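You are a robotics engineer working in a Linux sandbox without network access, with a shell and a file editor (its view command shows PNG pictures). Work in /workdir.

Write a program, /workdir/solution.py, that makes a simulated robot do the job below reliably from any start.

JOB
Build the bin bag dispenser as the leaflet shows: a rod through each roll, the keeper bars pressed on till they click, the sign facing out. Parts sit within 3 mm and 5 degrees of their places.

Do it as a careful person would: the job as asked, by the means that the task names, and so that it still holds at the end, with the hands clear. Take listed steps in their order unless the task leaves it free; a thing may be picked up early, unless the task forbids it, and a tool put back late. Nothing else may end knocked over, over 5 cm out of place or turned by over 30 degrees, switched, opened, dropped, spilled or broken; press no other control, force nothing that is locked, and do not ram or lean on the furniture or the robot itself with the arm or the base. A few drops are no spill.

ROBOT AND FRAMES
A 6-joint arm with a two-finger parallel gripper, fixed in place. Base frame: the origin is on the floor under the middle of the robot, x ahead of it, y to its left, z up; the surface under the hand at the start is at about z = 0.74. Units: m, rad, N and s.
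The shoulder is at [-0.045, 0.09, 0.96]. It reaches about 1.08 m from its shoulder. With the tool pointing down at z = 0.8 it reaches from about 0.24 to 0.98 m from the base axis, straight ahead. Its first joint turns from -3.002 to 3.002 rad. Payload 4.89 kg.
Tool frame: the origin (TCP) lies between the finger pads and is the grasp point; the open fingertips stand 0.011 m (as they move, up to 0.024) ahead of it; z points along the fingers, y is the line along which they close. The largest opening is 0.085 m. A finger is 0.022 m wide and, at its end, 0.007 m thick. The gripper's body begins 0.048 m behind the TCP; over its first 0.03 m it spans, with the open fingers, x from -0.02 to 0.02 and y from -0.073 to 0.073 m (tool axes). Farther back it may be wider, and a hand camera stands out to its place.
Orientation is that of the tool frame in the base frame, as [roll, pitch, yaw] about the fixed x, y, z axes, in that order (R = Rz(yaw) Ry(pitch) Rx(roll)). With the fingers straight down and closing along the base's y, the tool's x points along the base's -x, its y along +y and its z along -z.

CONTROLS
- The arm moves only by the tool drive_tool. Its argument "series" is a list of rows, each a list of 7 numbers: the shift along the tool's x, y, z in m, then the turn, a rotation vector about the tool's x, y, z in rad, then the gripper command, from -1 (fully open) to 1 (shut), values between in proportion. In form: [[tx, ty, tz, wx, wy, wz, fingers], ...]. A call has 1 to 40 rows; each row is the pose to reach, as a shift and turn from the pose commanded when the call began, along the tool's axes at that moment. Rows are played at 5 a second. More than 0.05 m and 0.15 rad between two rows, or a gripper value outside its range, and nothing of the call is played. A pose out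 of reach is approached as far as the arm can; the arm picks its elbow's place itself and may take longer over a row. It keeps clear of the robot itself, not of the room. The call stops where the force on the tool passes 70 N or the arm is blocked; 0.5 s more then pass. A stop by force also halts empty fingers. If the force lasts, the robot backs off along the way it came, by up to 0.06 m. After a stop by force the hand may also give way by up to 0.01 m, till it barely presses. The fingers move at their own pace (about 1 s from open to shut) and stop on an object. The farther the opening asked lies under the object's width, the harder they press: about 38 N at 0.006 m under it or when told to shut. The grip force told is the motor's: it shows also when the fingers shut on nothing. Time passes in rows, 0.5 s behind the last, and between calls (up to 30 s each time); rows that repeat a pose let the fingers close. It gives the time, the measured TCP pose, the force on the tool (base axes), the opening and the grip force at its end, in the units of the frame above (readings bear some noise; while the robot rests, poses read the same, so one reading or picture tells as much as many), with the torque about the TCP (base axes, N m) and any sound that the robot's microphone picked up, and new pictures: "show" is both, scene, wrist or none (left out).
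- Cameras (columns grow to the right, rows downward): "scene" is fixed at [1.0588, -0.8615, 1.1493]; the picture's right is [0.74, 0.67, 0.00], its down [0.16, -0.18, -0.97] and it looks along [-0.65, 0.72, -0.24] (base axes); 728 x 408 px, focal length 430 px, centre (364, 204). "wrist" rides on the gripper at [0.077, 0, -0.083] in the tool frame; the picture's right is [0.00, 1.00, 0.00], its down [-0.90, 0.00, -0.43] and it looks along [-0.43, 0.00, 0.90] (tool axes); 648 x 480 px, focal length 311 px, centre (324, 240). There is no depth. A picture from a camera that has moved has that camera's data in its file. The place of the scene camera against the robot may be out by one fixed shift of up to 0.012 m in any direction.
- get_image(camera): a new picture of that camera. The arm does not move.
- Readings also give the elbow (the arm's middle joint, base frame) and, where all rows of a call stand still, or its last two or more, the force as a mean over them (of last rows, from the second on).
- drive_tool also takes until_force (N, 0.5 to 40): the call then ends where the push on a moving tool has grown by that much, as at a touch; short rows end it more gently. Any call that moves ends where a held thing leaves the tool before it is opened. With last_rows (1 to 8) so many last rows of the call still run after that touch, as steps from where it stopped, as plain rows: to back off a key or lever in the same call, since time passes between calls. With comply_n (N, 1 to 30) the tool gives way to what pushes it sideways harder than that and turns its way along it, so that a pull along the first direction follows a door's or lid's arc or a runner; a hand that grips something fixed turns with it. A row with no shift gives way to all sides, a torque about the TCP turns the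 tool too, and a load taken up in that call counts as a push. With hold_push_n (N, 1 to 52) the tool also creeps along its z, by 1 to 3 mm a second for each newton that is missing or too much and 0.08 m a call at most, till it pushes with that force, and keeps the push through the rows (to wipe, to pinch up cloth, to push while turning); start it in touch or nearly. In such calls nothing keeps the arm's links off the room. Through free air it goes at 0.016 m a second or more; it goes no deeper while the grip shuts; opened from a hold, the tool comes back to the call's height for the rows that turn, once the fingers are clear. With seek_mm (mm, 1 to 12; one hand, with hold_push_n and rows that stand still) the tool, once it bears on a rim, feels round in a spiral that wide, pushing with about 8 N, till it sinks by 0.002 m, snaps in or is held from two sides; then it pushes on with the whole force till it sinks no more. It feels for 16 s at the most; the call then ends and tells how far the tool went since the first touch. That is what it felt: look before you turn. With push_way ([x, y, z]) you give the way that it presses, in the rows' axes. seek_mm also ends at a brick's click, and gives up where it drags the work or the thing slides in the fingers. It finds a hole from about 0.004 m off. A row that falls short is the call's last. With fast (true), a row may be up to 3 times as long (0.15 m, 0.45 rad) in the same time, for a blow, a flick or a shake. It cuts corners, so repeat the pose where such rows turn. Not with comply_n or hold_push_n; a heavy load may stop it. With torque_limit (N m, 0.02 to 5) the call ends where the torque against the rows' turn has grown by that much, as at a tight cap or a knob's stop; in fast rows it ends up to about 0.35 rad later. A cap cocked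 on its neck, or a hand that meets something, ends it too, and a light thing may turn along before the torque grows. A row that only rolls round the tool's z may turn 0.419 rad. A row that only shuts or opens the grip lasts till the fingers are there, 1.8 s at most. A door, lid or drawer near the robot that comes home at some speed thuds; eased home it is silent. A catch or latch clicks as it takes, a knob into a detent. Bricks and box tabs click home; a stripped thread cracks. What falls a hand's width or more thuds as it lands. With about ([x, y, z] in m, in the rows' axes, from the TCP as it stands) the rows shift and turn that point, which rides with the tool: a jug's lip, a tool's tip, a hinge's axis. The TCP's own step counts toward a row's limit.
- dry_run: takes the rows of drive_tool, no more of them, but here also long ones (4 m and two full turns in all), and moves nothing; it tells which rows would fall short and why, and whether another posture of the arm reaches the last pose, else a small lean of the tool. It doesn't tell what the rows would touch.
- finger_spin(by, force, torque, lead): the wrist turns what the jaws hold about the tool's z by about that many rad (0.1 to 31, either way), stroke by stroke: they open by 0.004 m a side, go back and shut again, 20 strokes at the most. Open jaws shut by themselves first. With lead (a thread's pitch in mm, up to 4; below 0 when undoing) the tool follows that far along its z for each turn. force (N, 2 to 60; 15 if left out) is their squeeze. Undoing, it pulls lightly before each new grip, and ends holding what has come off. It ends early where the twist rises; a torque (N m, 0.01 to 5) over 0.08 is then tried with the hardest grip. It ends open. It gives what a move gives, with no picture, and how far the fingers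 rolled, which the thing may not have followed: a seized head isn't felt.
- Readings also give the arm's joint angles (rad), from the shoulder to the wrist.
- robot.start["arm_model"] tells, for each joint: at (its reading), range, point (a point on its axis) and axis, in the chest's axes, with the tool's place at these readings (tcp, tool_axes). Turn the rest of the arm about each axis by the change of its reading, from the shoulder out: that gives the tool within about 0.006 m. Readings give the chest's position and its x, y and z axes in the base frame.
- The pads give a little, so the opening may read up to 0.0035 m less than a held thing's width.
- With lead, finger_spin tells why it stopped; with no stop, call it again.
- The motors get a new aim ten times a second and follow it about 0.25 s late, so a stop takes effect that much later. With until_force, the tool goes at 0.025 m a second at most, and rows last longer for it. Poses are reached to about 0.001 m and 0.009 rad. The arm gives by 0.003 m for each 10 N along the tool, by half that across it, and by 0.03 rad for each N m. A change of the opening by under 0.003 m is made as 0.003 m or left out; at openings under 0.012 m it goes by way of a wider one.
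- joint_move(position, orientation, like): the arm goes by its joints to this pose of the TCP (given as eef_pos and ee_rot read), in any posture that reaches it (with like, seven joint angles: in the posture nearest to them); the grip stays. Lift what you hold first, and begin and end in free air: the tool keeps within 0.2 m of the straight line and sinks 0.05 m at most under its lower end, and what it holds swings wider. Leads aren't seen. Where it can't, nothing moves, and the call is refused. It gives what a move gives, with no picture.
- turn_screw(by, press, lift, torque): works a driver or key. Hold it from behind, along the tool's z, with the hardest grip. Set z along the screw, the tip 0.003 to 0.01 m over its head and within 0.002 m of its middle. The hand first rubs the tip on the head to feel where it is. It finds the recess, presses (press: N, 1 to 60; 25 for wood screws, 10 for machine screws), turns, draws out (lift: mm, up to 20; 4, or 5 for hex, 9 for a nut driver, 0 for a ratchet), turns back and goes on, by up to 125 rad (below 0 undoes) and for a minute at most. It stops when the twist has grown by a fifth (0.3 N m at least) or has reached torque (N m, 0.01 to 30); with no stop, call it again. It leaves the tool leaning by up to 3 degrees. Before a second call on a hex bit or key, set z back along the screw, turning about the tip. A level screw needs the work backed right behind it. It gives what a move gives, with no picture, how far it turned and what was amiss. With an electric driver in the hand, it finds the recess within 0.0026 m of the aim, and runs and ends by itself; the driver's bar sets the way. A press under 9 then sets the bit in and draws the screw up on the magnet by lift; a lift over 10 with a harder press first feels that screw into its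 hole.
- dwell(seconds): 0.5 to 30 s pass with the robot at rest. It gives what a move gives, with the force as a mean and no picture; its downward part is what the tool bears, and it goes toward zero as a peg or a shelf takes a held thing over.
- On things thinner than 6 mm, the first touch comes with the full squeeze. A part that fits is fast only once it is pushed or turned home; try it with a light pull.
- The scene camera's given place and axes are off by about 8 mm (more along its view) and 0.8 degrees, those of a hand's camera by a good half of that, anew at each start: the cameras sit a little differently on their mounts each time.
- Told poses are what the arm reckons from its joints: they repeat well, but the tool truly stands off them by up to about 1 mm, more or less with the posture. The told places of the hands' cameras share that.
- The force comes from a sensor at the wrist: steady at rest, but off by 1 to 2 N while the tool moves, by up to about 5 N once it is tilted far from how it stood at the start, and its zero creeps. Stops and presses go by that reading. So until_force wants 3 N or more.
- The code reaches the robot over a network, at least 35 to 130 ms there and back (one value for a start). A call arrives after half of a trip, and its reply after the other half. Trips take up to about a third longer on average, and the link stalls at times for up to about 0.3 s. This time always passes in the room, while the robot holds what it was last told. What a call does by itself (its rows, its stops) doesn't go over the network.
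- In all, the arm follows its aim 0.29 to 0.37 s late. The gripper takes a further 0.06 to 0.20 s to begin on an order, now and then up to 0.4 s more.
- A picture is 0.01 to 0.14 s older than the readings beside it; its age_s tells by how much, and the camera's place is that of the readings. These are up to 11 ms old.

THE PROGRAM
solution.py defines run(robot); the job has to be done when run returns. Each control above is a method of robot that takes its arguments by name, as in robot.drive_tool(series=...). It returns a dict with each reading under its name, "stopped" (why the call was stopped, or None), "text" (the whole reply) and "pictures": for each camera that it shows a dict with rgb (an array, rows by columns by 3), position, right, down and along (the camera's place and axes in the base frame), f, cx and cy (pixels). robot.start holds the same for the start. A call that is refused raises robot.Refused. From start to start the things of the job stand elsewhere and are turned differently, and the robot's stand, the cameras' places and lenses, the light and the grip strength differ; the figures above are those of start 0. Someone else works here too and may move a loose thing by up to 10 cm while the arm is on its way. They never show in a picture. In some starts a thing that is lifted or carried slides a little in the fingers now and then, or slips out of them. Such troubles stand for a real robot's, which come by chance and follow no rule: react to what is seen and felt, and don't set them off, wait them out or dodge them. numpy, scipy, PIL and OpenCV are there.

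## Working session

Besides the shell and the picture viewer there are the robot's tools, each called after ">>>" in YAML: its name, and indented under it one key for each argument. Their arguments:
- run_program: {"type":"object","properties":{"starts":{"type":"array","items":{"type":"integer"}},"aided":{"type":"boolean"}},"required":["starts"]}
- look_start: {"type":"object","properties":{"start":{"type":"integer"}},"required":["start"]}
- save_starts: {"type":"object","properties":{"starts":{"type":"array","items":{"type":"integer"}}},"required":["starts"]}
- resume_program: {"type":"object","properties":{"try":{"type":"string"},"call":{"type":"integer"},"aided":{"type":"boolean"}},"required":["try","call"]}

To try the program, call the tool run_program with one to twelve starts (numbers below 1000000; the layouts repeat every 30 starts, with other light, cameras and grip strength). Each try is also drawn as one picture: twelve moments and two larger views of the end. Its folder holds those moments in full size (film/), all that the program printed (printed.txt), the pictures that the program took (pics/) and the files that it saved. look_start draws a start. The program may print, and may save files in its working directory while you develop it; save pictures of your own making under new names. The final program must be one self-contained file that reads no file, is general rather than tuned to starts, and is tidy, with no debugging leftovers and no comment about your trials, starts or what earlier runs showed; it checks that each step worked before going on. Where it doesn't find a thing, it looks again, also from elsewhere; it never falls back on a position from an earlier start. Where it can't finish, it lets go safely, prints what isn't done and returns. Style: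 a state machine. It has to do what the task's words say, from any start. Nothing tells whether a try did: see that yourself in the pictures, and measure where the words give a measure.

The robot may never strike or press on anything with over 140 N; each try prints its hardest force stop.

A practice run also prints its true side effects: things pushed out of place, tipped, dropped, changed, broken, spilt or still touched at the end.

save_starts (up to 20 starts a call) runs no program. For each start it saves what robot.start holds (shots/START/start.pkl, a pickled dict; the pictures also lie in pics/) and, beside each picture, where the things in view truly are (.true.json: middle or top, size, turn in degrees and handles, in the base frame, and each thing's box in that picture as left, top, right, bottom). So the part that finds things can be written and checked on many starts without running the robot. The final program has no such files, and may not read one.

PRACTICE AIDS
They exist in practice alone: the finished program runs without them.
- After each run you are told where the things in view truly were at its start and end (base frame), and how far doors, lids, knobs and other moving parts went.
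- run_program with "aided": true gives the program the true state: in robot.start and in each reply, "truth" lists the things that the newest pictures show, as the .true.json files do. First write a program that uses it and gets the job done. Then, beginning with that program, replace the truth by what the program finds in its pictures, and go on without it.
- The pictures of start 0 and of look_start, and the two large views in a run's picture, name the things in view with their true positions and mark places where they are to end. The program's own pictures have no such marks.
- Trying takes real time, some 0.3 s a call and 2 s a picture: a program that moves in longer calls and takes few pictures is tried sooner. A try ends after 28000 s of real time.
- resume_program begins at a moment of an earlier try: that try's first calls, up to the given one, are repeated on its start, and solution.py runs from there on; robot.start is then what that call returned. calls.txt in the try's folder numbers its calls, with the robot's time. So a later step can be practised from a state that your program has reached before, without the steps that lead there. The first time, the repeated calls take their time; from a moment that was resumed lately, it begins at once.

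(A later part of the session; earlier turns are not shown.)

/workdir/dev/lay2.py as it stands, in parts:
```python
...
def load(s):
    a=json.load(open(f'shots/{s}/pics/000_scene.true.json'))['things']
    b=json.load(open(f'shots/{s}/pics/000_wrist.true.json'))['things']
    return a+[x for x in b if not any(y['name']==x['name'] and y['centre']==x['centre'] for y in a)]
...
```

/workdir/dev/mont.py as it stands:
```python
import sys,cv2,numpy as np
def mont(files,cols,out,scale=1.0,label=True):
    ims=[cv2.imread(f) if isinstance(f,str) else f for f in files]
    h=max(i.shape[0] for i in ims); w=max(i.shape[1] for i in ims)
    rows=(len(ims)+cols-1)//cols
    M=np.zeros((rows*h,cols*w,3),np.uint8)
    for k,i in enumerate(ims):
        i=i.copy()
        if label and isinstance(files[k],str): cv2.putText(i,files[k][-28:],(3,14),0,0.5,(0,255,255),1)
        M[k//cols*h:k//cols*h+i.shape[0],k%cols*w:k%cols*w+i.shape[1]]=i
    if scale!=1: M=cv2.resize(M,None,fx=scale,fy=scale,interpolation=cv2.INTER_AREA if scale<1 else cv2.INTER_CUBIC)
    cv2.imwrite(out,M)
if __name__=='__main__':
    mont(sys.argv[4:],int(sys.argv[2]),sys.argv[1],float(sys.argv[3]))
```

View /workdir/v/a.png

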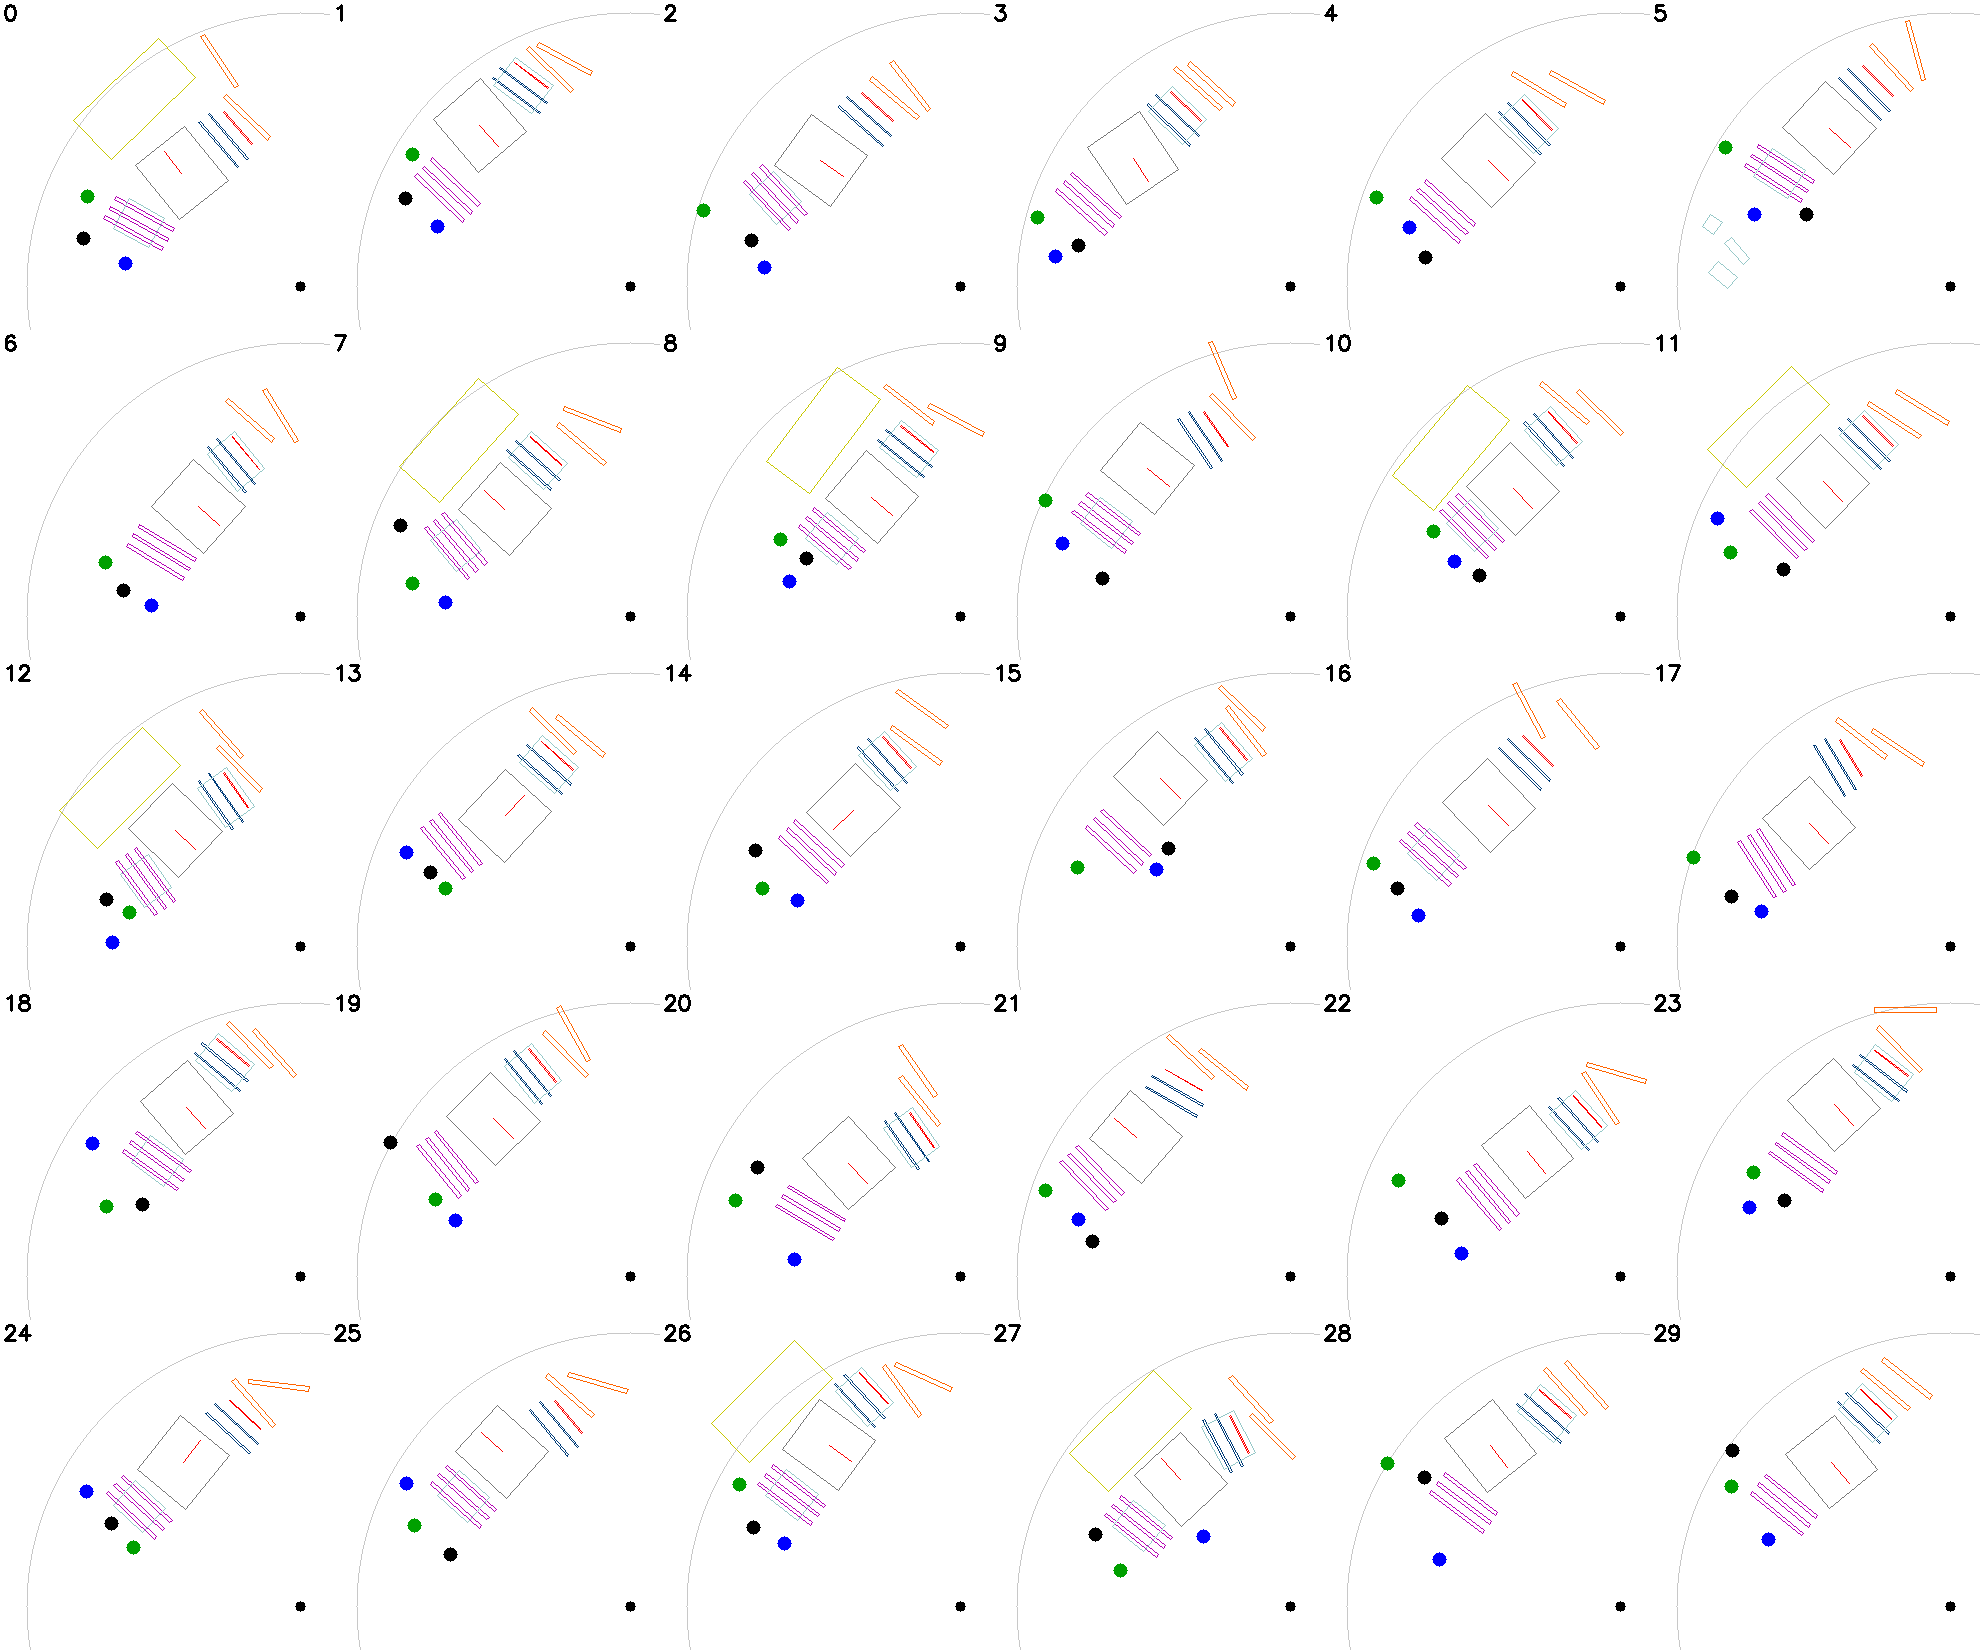

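```bash
cd /workdir; cat > dev/lib0.py <<'E'
import numpy as np, cv2, math, pickle
from scipy.spatial.transform import Rotation as Rot
def unit(v):
    v=np.asarray(v,float); return v/np.linalg.norm(v)
def rpy(r): return Rot.from_euler('xyz',r).as_matrix()
def frame(z,x):
    z=unit(z); x=np.asarray(x,float); x=unit(x-z*(x@z)); return np.column_stack([x,np.cross(z,x),z])
def hv(a): return np.array([math.cos(a),math.sin(a),0.])
UP=np.array([0,0,1.])
CAMP=np.array([0.077,0,-0.083]); CT=math.radians(25.6)
CAMR=np.column_stack([[0,1,0],[-math.cos(CT),0,-math.sin(CT)],[-math.sin(CT),0,math.cos(CT)]])
class Arm:
    def __init__(s,robot):
        s.r=robot; s.last=robot.start; s.g=-1.; s.sync(); s.log=[]
    def sync(s):
        s.p=np.array(s.last['eef_pos'],float); s.R=rpy(s.last['ee_rot'])
    def rows(s,ps,Rs,gs):
        return [list(map(float,[*(s.R.T@(p-s.p)),*Rot.from_matrix(s.R.T@R).as_rotvec(),g])) for p,R,g in zip(ps,Rs,gs)]
    def go(s,p=None,R=None,g=None,step=0.045,turn=0.14,hold=0,show='none',**kw):
        p=s.p if p is None else np.asarray(p,float); R=s.R if R is None else R
        if g is not None: s.g=g
        rv=Rot.from_matrix(s.R.T@R).as_rotvec()
        n=max(1,math.ceil(np.linalg.norm(p-s.p)/step),math.ceil(np.linalg.norm(rv)/turn))
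        ps=[s.p+(p-s.p)*k/n for k in range(1,n+1)]+[p]*hold
        Rs=[s.R@Rot.from_rotvec(rv*k/n).as_matrix() for k in range(1,n+1)]+[R]*hold
        while ps:
            a,b=ps[:40],Rs[:40]; ps,Rs=ps[40:],Rs[40:]
            k=dict(kw)
            if show!='none' and not ps: k['show']=show
            s.last=s.r.drive_tool(series=s.rows(a,b,[s.g]*len(a)),**k)
            if s.last['stopped']:
                print('STOP',s.last['text']); s.sync(); break
            s.p,s.R=a[-1],b[-1]
        if s.last.get('pictures'): s.log.append({k:v for k,v in s.last.items()})
        return s.last
    def look(s,cpos,target,updir,**kw):
        al=unit(np.asarray(target)-cpos); dn=unit(np.asarray(updir)-al*(al@updir))
        R=np.column_stack([np.cross(dn,al),dn,al])@CAMR.T
        return s.go(cpos-R@CAMP,R,show='wrist',hold=2,**kw)
E
cat > dev/ex1.py <<'E'
def run(robot):
    a=Arm(robot)
    T={}
    for t in robot.start['truth']: T.setdefault(t['name'],[]).append(t)
    print(robot.start['truth'][:2])
    L=T['dispenser leaflet'][0]; c=np.array(L['centre']); u=hv(math.radians(L['yaw'])); w=np.cross(UP,u)
    n=unit(-w*0.82+UP*0.57); v=np.cross(n,u)
    print(u,w,n,v)
    a.go(a.p+[0,0,0.1])
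    r=a.look(c+n*0.36+v*0.08,c+v*0.08,v); print(r['text'])
    for dv in (0.12,0.03,-0.03):
      for du in (-0.12,0,0.12):
        r=a.look(c+n*0.2+u*du+v*dv,c+u*du+v*dv,v); print(a.p,r['eef_pos'])
    pickle.dump(a.log,open('log.pkl','wb'))
E
cat dev/lib0.py dev/ex1.py > solution.py
```

```text
(no output)
```

>>> run_program:
  starts: [0]
  aided: true

```text
start 0: the program ran to its end; ended at 21 s after 11 calls; force stops 0; side effects: none; picture: runs/003_start0/film.png
truly, at the start (base frame, m): dispenser base middle [0.403, 0.422, 0.752], turned 129.0 degrees; side plate middle [0.505, 0.29, 0.779], turned -49.0 degrees; side plate middle [0.534, 0.256, 0.779], turned -49.0 degrees; rod middle [0.188, 0.595, 0.76], turned -29.0 degrees; black bag roll middle [0.171, 0.773, 0.822], turned -11.0 degrees; rod middle [0.222, 0.575, 0.76], turned -29.0 degrees; green bag roll middle [0.318, 0.759, 0.822], turned 0.0 degrees; rod middle [0.257, 0.556, 0.76], turned -29.0 degrees; blue bag roll middle [0.079, 0.623, 0.822], turned 114.0 degrees; colour sign middle [0.564, 0.222, 0.764], turned -139.0 degrees; keeper bar middle [0.603, 0.188, 0.748], turned -44.0 degrees; keeper bar middle [0.804, 0.287, 0.748], turned -56.0 degrees; rod rest middle [0.224, 0.575, 0.751], turned 61.0 degrees; dispenser leaflet middle [0.668, 0.59, 0.873], turned -46.0 degrees
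truly, at the end (base frame, m): dispenser base middle [0.403, 0.422, 0.752], turned 129.0 degrees; side plate middle [0.505, 0.29, 0.779], turned -49.0 degrees; side plate middle [0.534, 0.256, 0.779], turned -49.0 degrees; rod middle [0.188, 0.595, 0.76], turned -29.0 degrees; black bag roll middle [0.171, 0.773, 0.822], turned -11.0 degrees; rod middle [0.222, 0.575, 0.76], turned -29.0 degrees; green bag roll middle [0.318, 0.759, 0.822], turned 0.0 degrees; rod middle [0.257, 0.556, 0.76], turned -29.0 degrees; blue bag roll middle [0.079, 0.623, 0.822], turned 114.0 degrees; colour sign middle [0.564, 0.222, 0.764], turned -139.0 degrees; keeper bar middle [0.603, 0.188, 0.748], turned -44.0 degrees; keeper bar middle [0.804, 0.287, 0.748], turned -56.0 degrees; dispenser leaflet middle [0.668, 0.59, 0.873], turned -46.0 degrees; plate rack middle [0.534, 0.256, 0.75], turned -49.0 degrees
[{'name': 'dispenser base', 'centre': [0.403, 0.422, 0.752], 'size': [0.224, 0.248, 0.024], 'yaw': 129.0, 'tilt': 0, 'foot_top_z': [0.74, 0.764]}, {'name': 'side plate', 'centre': [0.505, 0.29, 0.779], 'size': [0.006, 0.21, 0.066], 'yaw': -49.0, 'tilt': 0, 'foot_top_z': [0.746, 0.812]}]
[ 0.69465837 -0.7193398   0.        ] [ 0.7193398   0.69465837 -0.        ] [-0.59065656 -0.57039041  0.57077106] [0.41057834 0.3964909  0.82110925]
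t: 3.8
eef_pos: [0.566, 0.4913, 1.1098]
ee_rot: [3.14, 0.513, -2.374]
ft_force: [-0.3, 0.8, 0.2]
mean force: [0.04, 0.69, 0.72]
wrist_torque: [-0.14, 0.02, -0.08]
opening: 0.0851
gripper_force: 0.1
joint angles: [0.541, 0.248, 0.0, 1.58, 2.328, 1.459, -0.199]
elbow: [0.146, 0.0588, 1.372]
joints allow a turn about the tool's z of: [3.142, -2.793]
chest position: [0.0, -0.0001, 0.9601]
chest axes: [[1.0, 0.0, 0.0], [0.0, 1.0, 0.0], [0.0, 0.0, 1.0]]
[0.59342886 0.68480712 1.05154521] [0.5934, 0.6851, 1.0511]
[0.67678787 0.59848634 1.05154521] [0.6771, 0.5983, 1.0515]
[0.76014687 0.51216557 1.05154521] [0.7601, 0.5123, 1.0513]
[0.55647681 0.64912294 0.97764538] [0.5566, 0.6496, 0.9775]
[0.63983582 0.56280216 0.97764538] [0.6397, 0.5627, 0.9773]
[0.72319482 0.47648139 0.97764538] [0.7233, 0.4763, 0.9774]
[0.53184211 0.62533349 0.92837882] [0.5317, 0.6254, 0.928]
[0.61520112 0.53901271 0.92837882] [0.6152, 0.5388, 0.9284]
[0.69856012 0.45269193 0.92837882] [0.6986, 0.4527, 0.9277]
```

```bash
cd /workdir; ls runs/003_start0 runs/003_start0/pics; cat runs/003_start0/calls.txt | cut -c1-200; python3 - <<'E'
import cv2,glob,sys
sys.path.insert(0,'dev')
from mont import mont
f=sorted(glob.glob('runs/003_start0/pics/*wrist.png'))
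ims=[cv2.rotate(cv2.imread(x),cv2.ROTATE_180) for x in f]
cv2.imwrite('v/a.png',cv2.resize(ims[-10],None,fx=2.5,fy=2.5,interpolation=cv2.INTER_CUBIC))
mont(ims[-9:],3,'v/b.png')
E
```

```text
runs/003_start0:
calls.txt
film
film.png
log.pkl
pics
printed.txt
solution.py

runs/003_start0/pics:
000_scene.json
000_scene.png
000_wrist.json
000_wrist.png
002_wrist.json
002_wrist.png
003_wrist.json
003_wrist.png
005_wrist.json
005_wrist.png
006_wrist.json
006_wrist.png
007_wrist.json
007_wrist.png
009_wrist.json
009_wrist.png
010_wrist.json
010_wrist.png
011_wrist.json
011_wrist.png
013_wrist.json
013_wrist.png
014_wrist.json
014_wrist.png
1 1.3 s drive_tool
2 3.8 s drive_tool
3 5.9 s drive_tool
4 7.6 s drive_tool
5 9.3 s drive_tool
6 11.6 s drive_tool
7 13.3 s drive_tool
8 15.0 s drive_tool
9 17.3 s drive_tool
10 19.0 s drive_tool
11 20.7 s drive_tool
```

View /workdir/v/a.png

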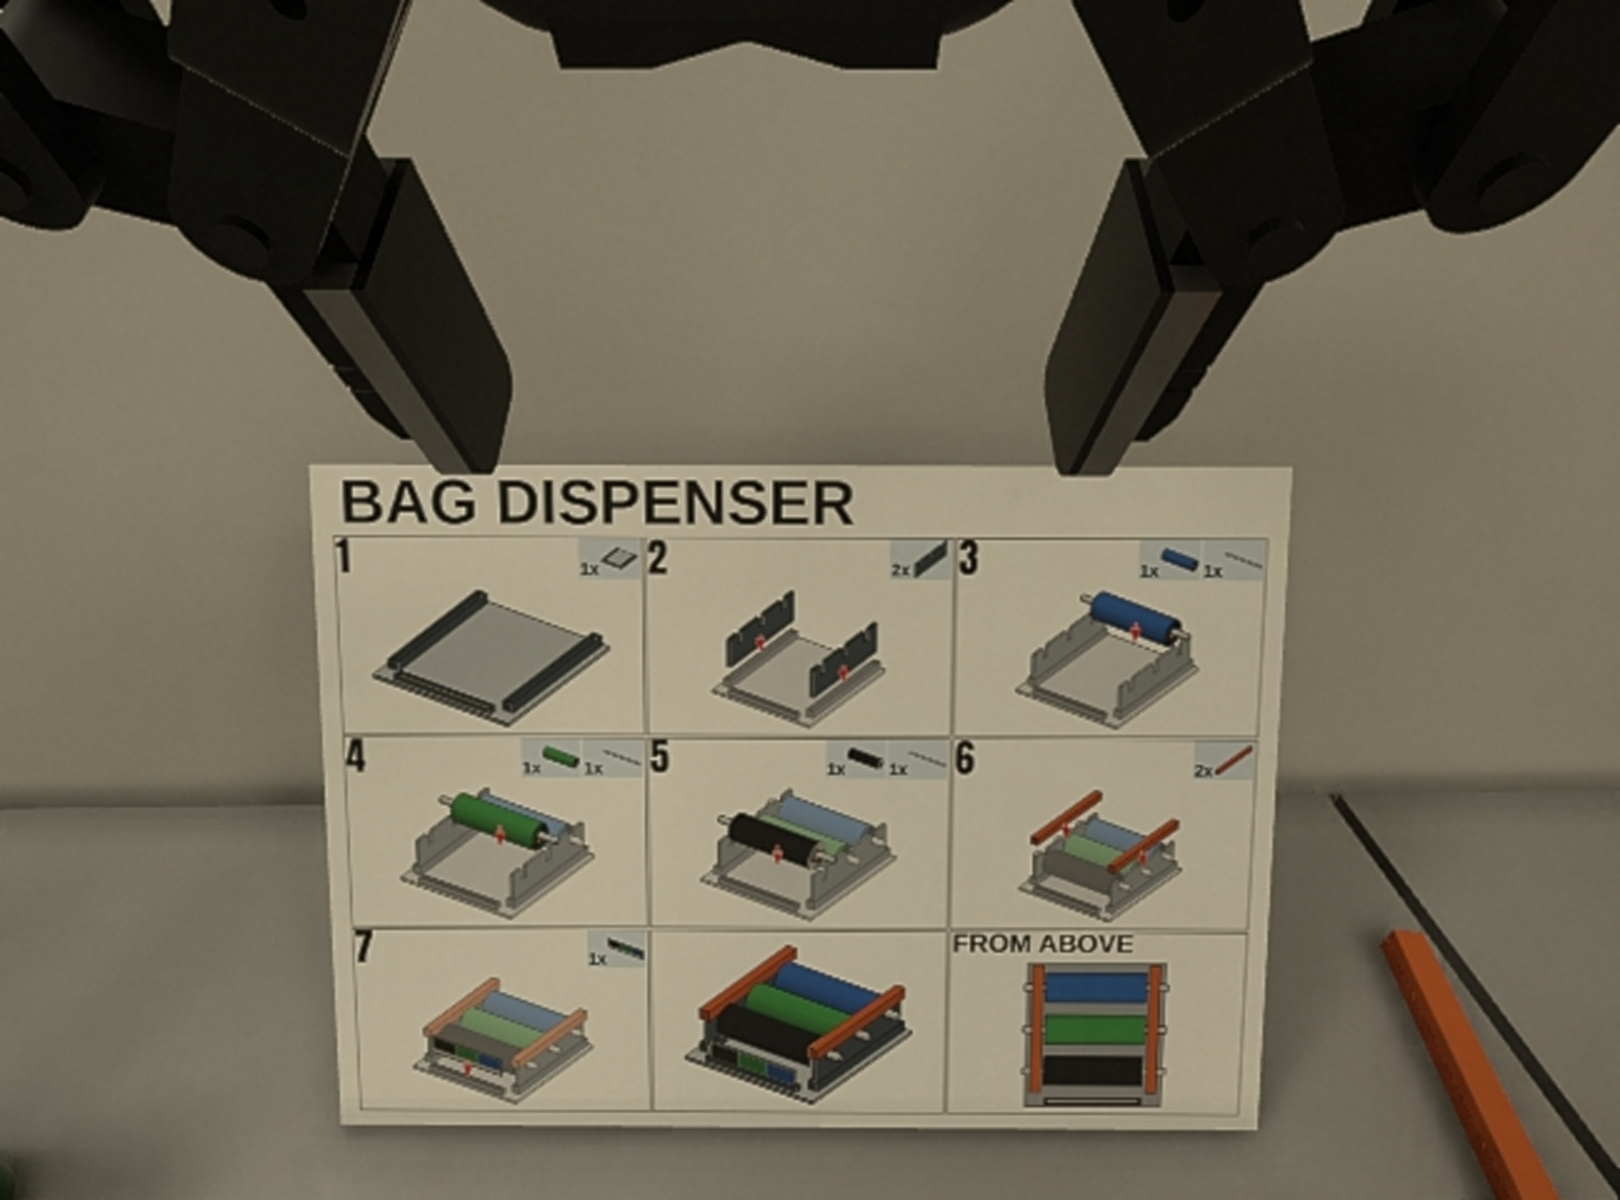

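View /workdir/v/b.png

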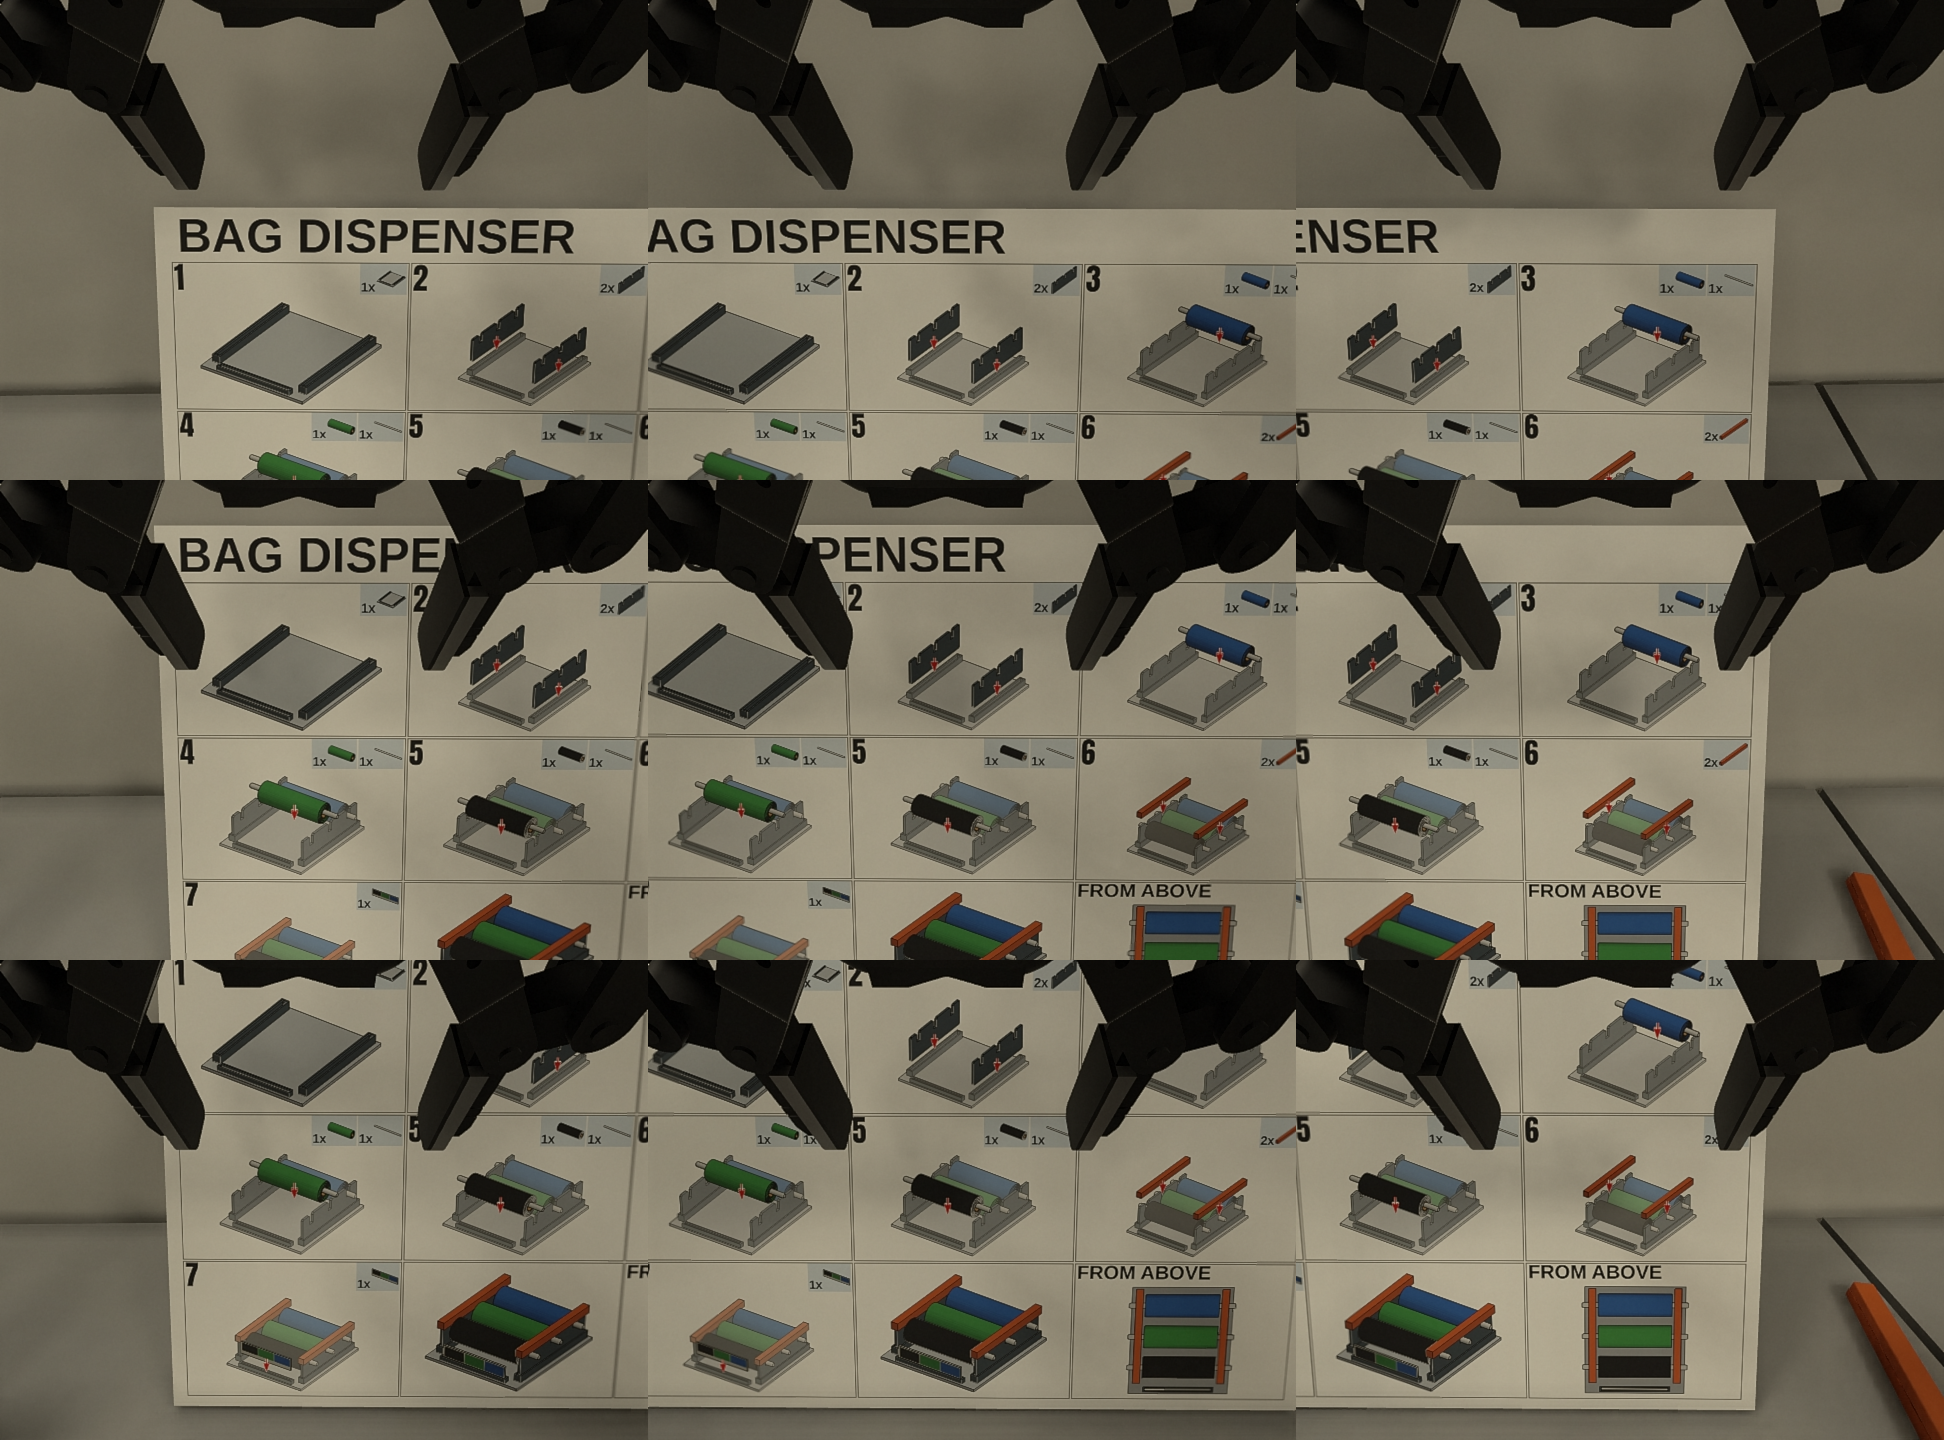

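```bash
cd /workdir; cat > dev/ex2.py <<'E'
def run(robot):
    a=Arm(robot)
    T={}
    for t in robot.start['truth']: T.setdefault(t['name'],[]).append(t)
    def view(c,az,el,d):
        c=np.asarray(c,float); h=hv(math.radians(az)); e=math.radians(el)
        cp=c+(-h*math.cos(e)+UP*math.sin(e))*d
        # aim a little beyond so that the thing lies in the free part of the picture
        e2=e-math.radians(12)
        al=h*math.cos(e2)-UP*math.sin(e2)
        up=h*math.sin(e2)+UP*math.cos(e2)
        if np.linalg.norm(a.p[:2]-c[:2])>0.25 or getattr(a,'az',az)!=az:
            a.go([a.p[0],a.p[1],max(a.p[2],1.05)])
            a.look(np.array([cp[0],cp[1],1.15]),np.array([cp[0],cp[1],1.15])+al,up); a.log.pop()
        a.az=az
        r=a.look(cp,cp+al,up); print(len(a.log)-1,a.p.round(3),r['eef_pos'],r['joint angles'])
    B=T['dispenser base'][0]['centre']
    view(B,39,90,0.33); view(B,39,90,0.22); view(B,39,60,0.25)
    view(B,-51,60,0.25); view(B,129,70,0.28)
    P=T['side plate'][0]['centre']
    view(P,-49,50,0.22); view(P,-49,80,0.2)
    view(P,41,100,0.2); view(np.array(P)-0.08*hv(math.radians(41)),41,50,0.2)
    S=T['colour sign'][0]['centre']
    view(S,131,45,0.2); view(S,41,100,0.2)
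    K=T['keeper bar'][0]['centre']
    view(np.array(K)-0.1*hv(math.radians(46)),46,38,0.2)
    view(K,131,40,0.2)
    R=T['rod'][1]['centre']
    view(R,61,90,0.25); view(np.array(R)-0.06*hv(math.radians(61)),61,50,0.2)
    G=np.array(T['green bag roll'][0]['centre'])+[0,0,0.082]
    view(G,61,90,0.16)
    pickle.dump(a.log,open('log.pkl','wb'))
E
cat dev/lib0.py dev/ex2.py > solution.py
```

```text
(no output)
```

>>> run_program:
  starts: [0]
  aided: true

```text
start 0: the program ran to its end; ended at 87 s after 36 calls; force stops 0; side effects: none; picture: runs/004_start0/film.png
truly, at the start (base frame, m): dispenser base middle [0.403, 0.422, 0.752], turned 129.0 degrees; side plate middle [0.505, 0.29, 0.779], turned -49.0 degrees; side plate middle [0.534, 0.256, 0.779], turned -49.0 degrees; rod middle [0.188, 0.595, 0.76], turned -29.0 degrees; black bag roll middle [0.171, 0.773, 0.822], turned -11.0 degrees; rod middle [0.222, 0.575, 0.76], turned -29.0 degrees; green bag roll middle [0.318, 0.759, 0.822], turned 0.0 degrees; rod middle [0.257, 0.556, 0.76], turned -29.0 degrees; blue bag roll middle [0.079, 0.623, 0.822], turned 114.0 degrees; colour sign middle [0.564, 0.222, 0.764], turned -139.0 degrees; keeper bar middle [0.603, 0.188, 0.748], turned -44.0 degrees; keeper bar middle [0.804, 0.287, 0.748], turned -56.0 degrees; rod rest middle [0.224, 0.575, 0.751], turned 61.0 degrees; dispenser leaflet middle [0.668, 0.59, 0.873], turned -46.0 degrees
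truly, at the end (base frame, m): dispenser base middle [0.403, 0.422, 0.752], turned 129.0 degrees; side plate middle [0.505, 0.29, 0.779], turned -49.0 degrees; side plate middle [0.534, 0.256, 0.779], turned -49.0 degrees; rod middle [0.188, 0.595, 0.76], turned -29.0 degrees; black bag roll middle [0.171, 0.773, 0.822], turned -11.0 degrees; rod middle [0.222, 0.575, 0.76], turned -29.0 degrees; green bag roll middle [0.318, 0.759, 0.822], turned 0.0 degrees; rod middle [0.257, 0.556, 0.76], turned -29.0 degrees; blue bag roll middle [0.079, 0.623, 0.822], turned 114.0 degrees; colour sign middle [0.564, 0.222, 0.764], turned -139.0 degrees; keeper bar middle [0.603, 0.188, 0.748], turned -44.0 degrees; keeper bar middle [0.804, 0.287, 0.748], turned -56.0 degrees; rod rest middle [0.224, 0.575, 0.751], turned 61.0 degrees; notepad middle [0.078, 0.849, 0.75], turned -35.0 degrees; mint tin middle [0.046, 0.951, 0.749], turned -39.0 degrees; slide clicker middle [-0.018, 0.76, 0.749], turned -49.0 degrees
0 [0.446 0.457 0.983] [0.4463, 0.4565, 0.9828] [0.646, 0.403, 0.0, 1.45, 1.614, 1.58, -0.037]
1 [0.446 0.457 0.873] [0.446, 0.4571, 0.8728] [0.648, 0.506, 0.0, 1.6, 1.869, 1.58, -0.035]
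2 [0.381 0.405 0.911] [0.3814, 0.405, 0.9108] [0.628, 0.112, 0.0, 2.21, 2.606, 1.552, -0.052]
3 [0.386 0.444 0.911] [0.3857, 0.4436, 0.9107] [0.817, 0.311, 0.0, 1.85, 2.122, 1.855, 1.71]
4 [0.409 0.414 0.941] [0.4094, 0.4142, 0.941] [0.569, 0.188, 0.0, 1.902, 2.08, 1.461, -1.679]
5 [0.482 0.317 0.907] [0.4816, 0.3172, 0.9074] [0.593, 0.271, 0.0, 1.997, 2.328, 2.028, 1.433]
6 [0.529 0.262 0.888] [0.5296, 0.2625, 0.8882] [0.23, 0.269, 0.0, 1.951, 2.189, 1.511, 1.082]
7 [0.559 0.337 0.869] [0.5596, 0.338, 0.869] [0.419, 0.613, 0.0, 1.429, 1.649, 1.688, -0.272]
8 [0.428 0.223 0.892] [0.4275, 0.2231, 0.8916] [0.065, -0.084, 0.0, 2.573, 2.866, 1.299, -0.6]
9 [0.585 0.198 0.875] [0.5852, 0.198, 0.8745] [-0.051, 0.456, 0.0, 1.717, 1.77, 1.187, -2.417]
10 [0.618 0.269 0.854] [0.6188, 0.2699, 0.8535] [0.297, 0.663, 0.0, 1.393, 1.679, 1.735, -0.391]
11 [0.502 0.083 0.854] [0.5017, 0.0837, 0.8535] [-0.478, 0.134, 0.0, 2.597, 2.955, 0.935, -1.21]
12 [0.631 0.156 0.855] [0.6306, 0.1572, 0.8544] [-0.131, 0.593, 0.0, 1.557, 1.644, 1.162, -2.527]
13 [0.249 0.623 0.911] [0.2489, 0.6242, 0.9113] [1.07, 0.583, 0.0, 1.368, 1.712, 1.571, 0.005]
14 [0.182 0.503 0.873] [0.1818, 0.5031, 0.8732] [1.073, 0.215, 0.0, 2.353, 3.028, 1.574, 0.005]
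15 [0.345 0.807 0.965] [0.3286, 0.7768, 0.9652] [1.073, 0.998, 0.0, 0.499, 1.346, 1.566, 0.007]
```

```bash
cd /workdir; python3 - <<'E'
import cv2,glob,sys,pickle
sys.path.insert(0,'dev')
from mont import mont
L=pickle.load(open('runs/004_start0/log.pkl','rb'))
import numpy as np
ims=[cv2.rotate(np.ascontiguousarray((255*(l['pictures']['wrist']['rgb'][...,::-1]/255.)**0.7).astype(np.uint8)),cv2.ROTATE_180) for l in L]
mont(ims[:4],2,'v/a.png',1.5)
mont(ims[4:8],2,'v/b.png',1.5)
mont(ims[8:12],2,'v/c.png',1.5)
mont(ims[12:16],2,'v/d.png',1.5)
E
```

```text
(no output)
```

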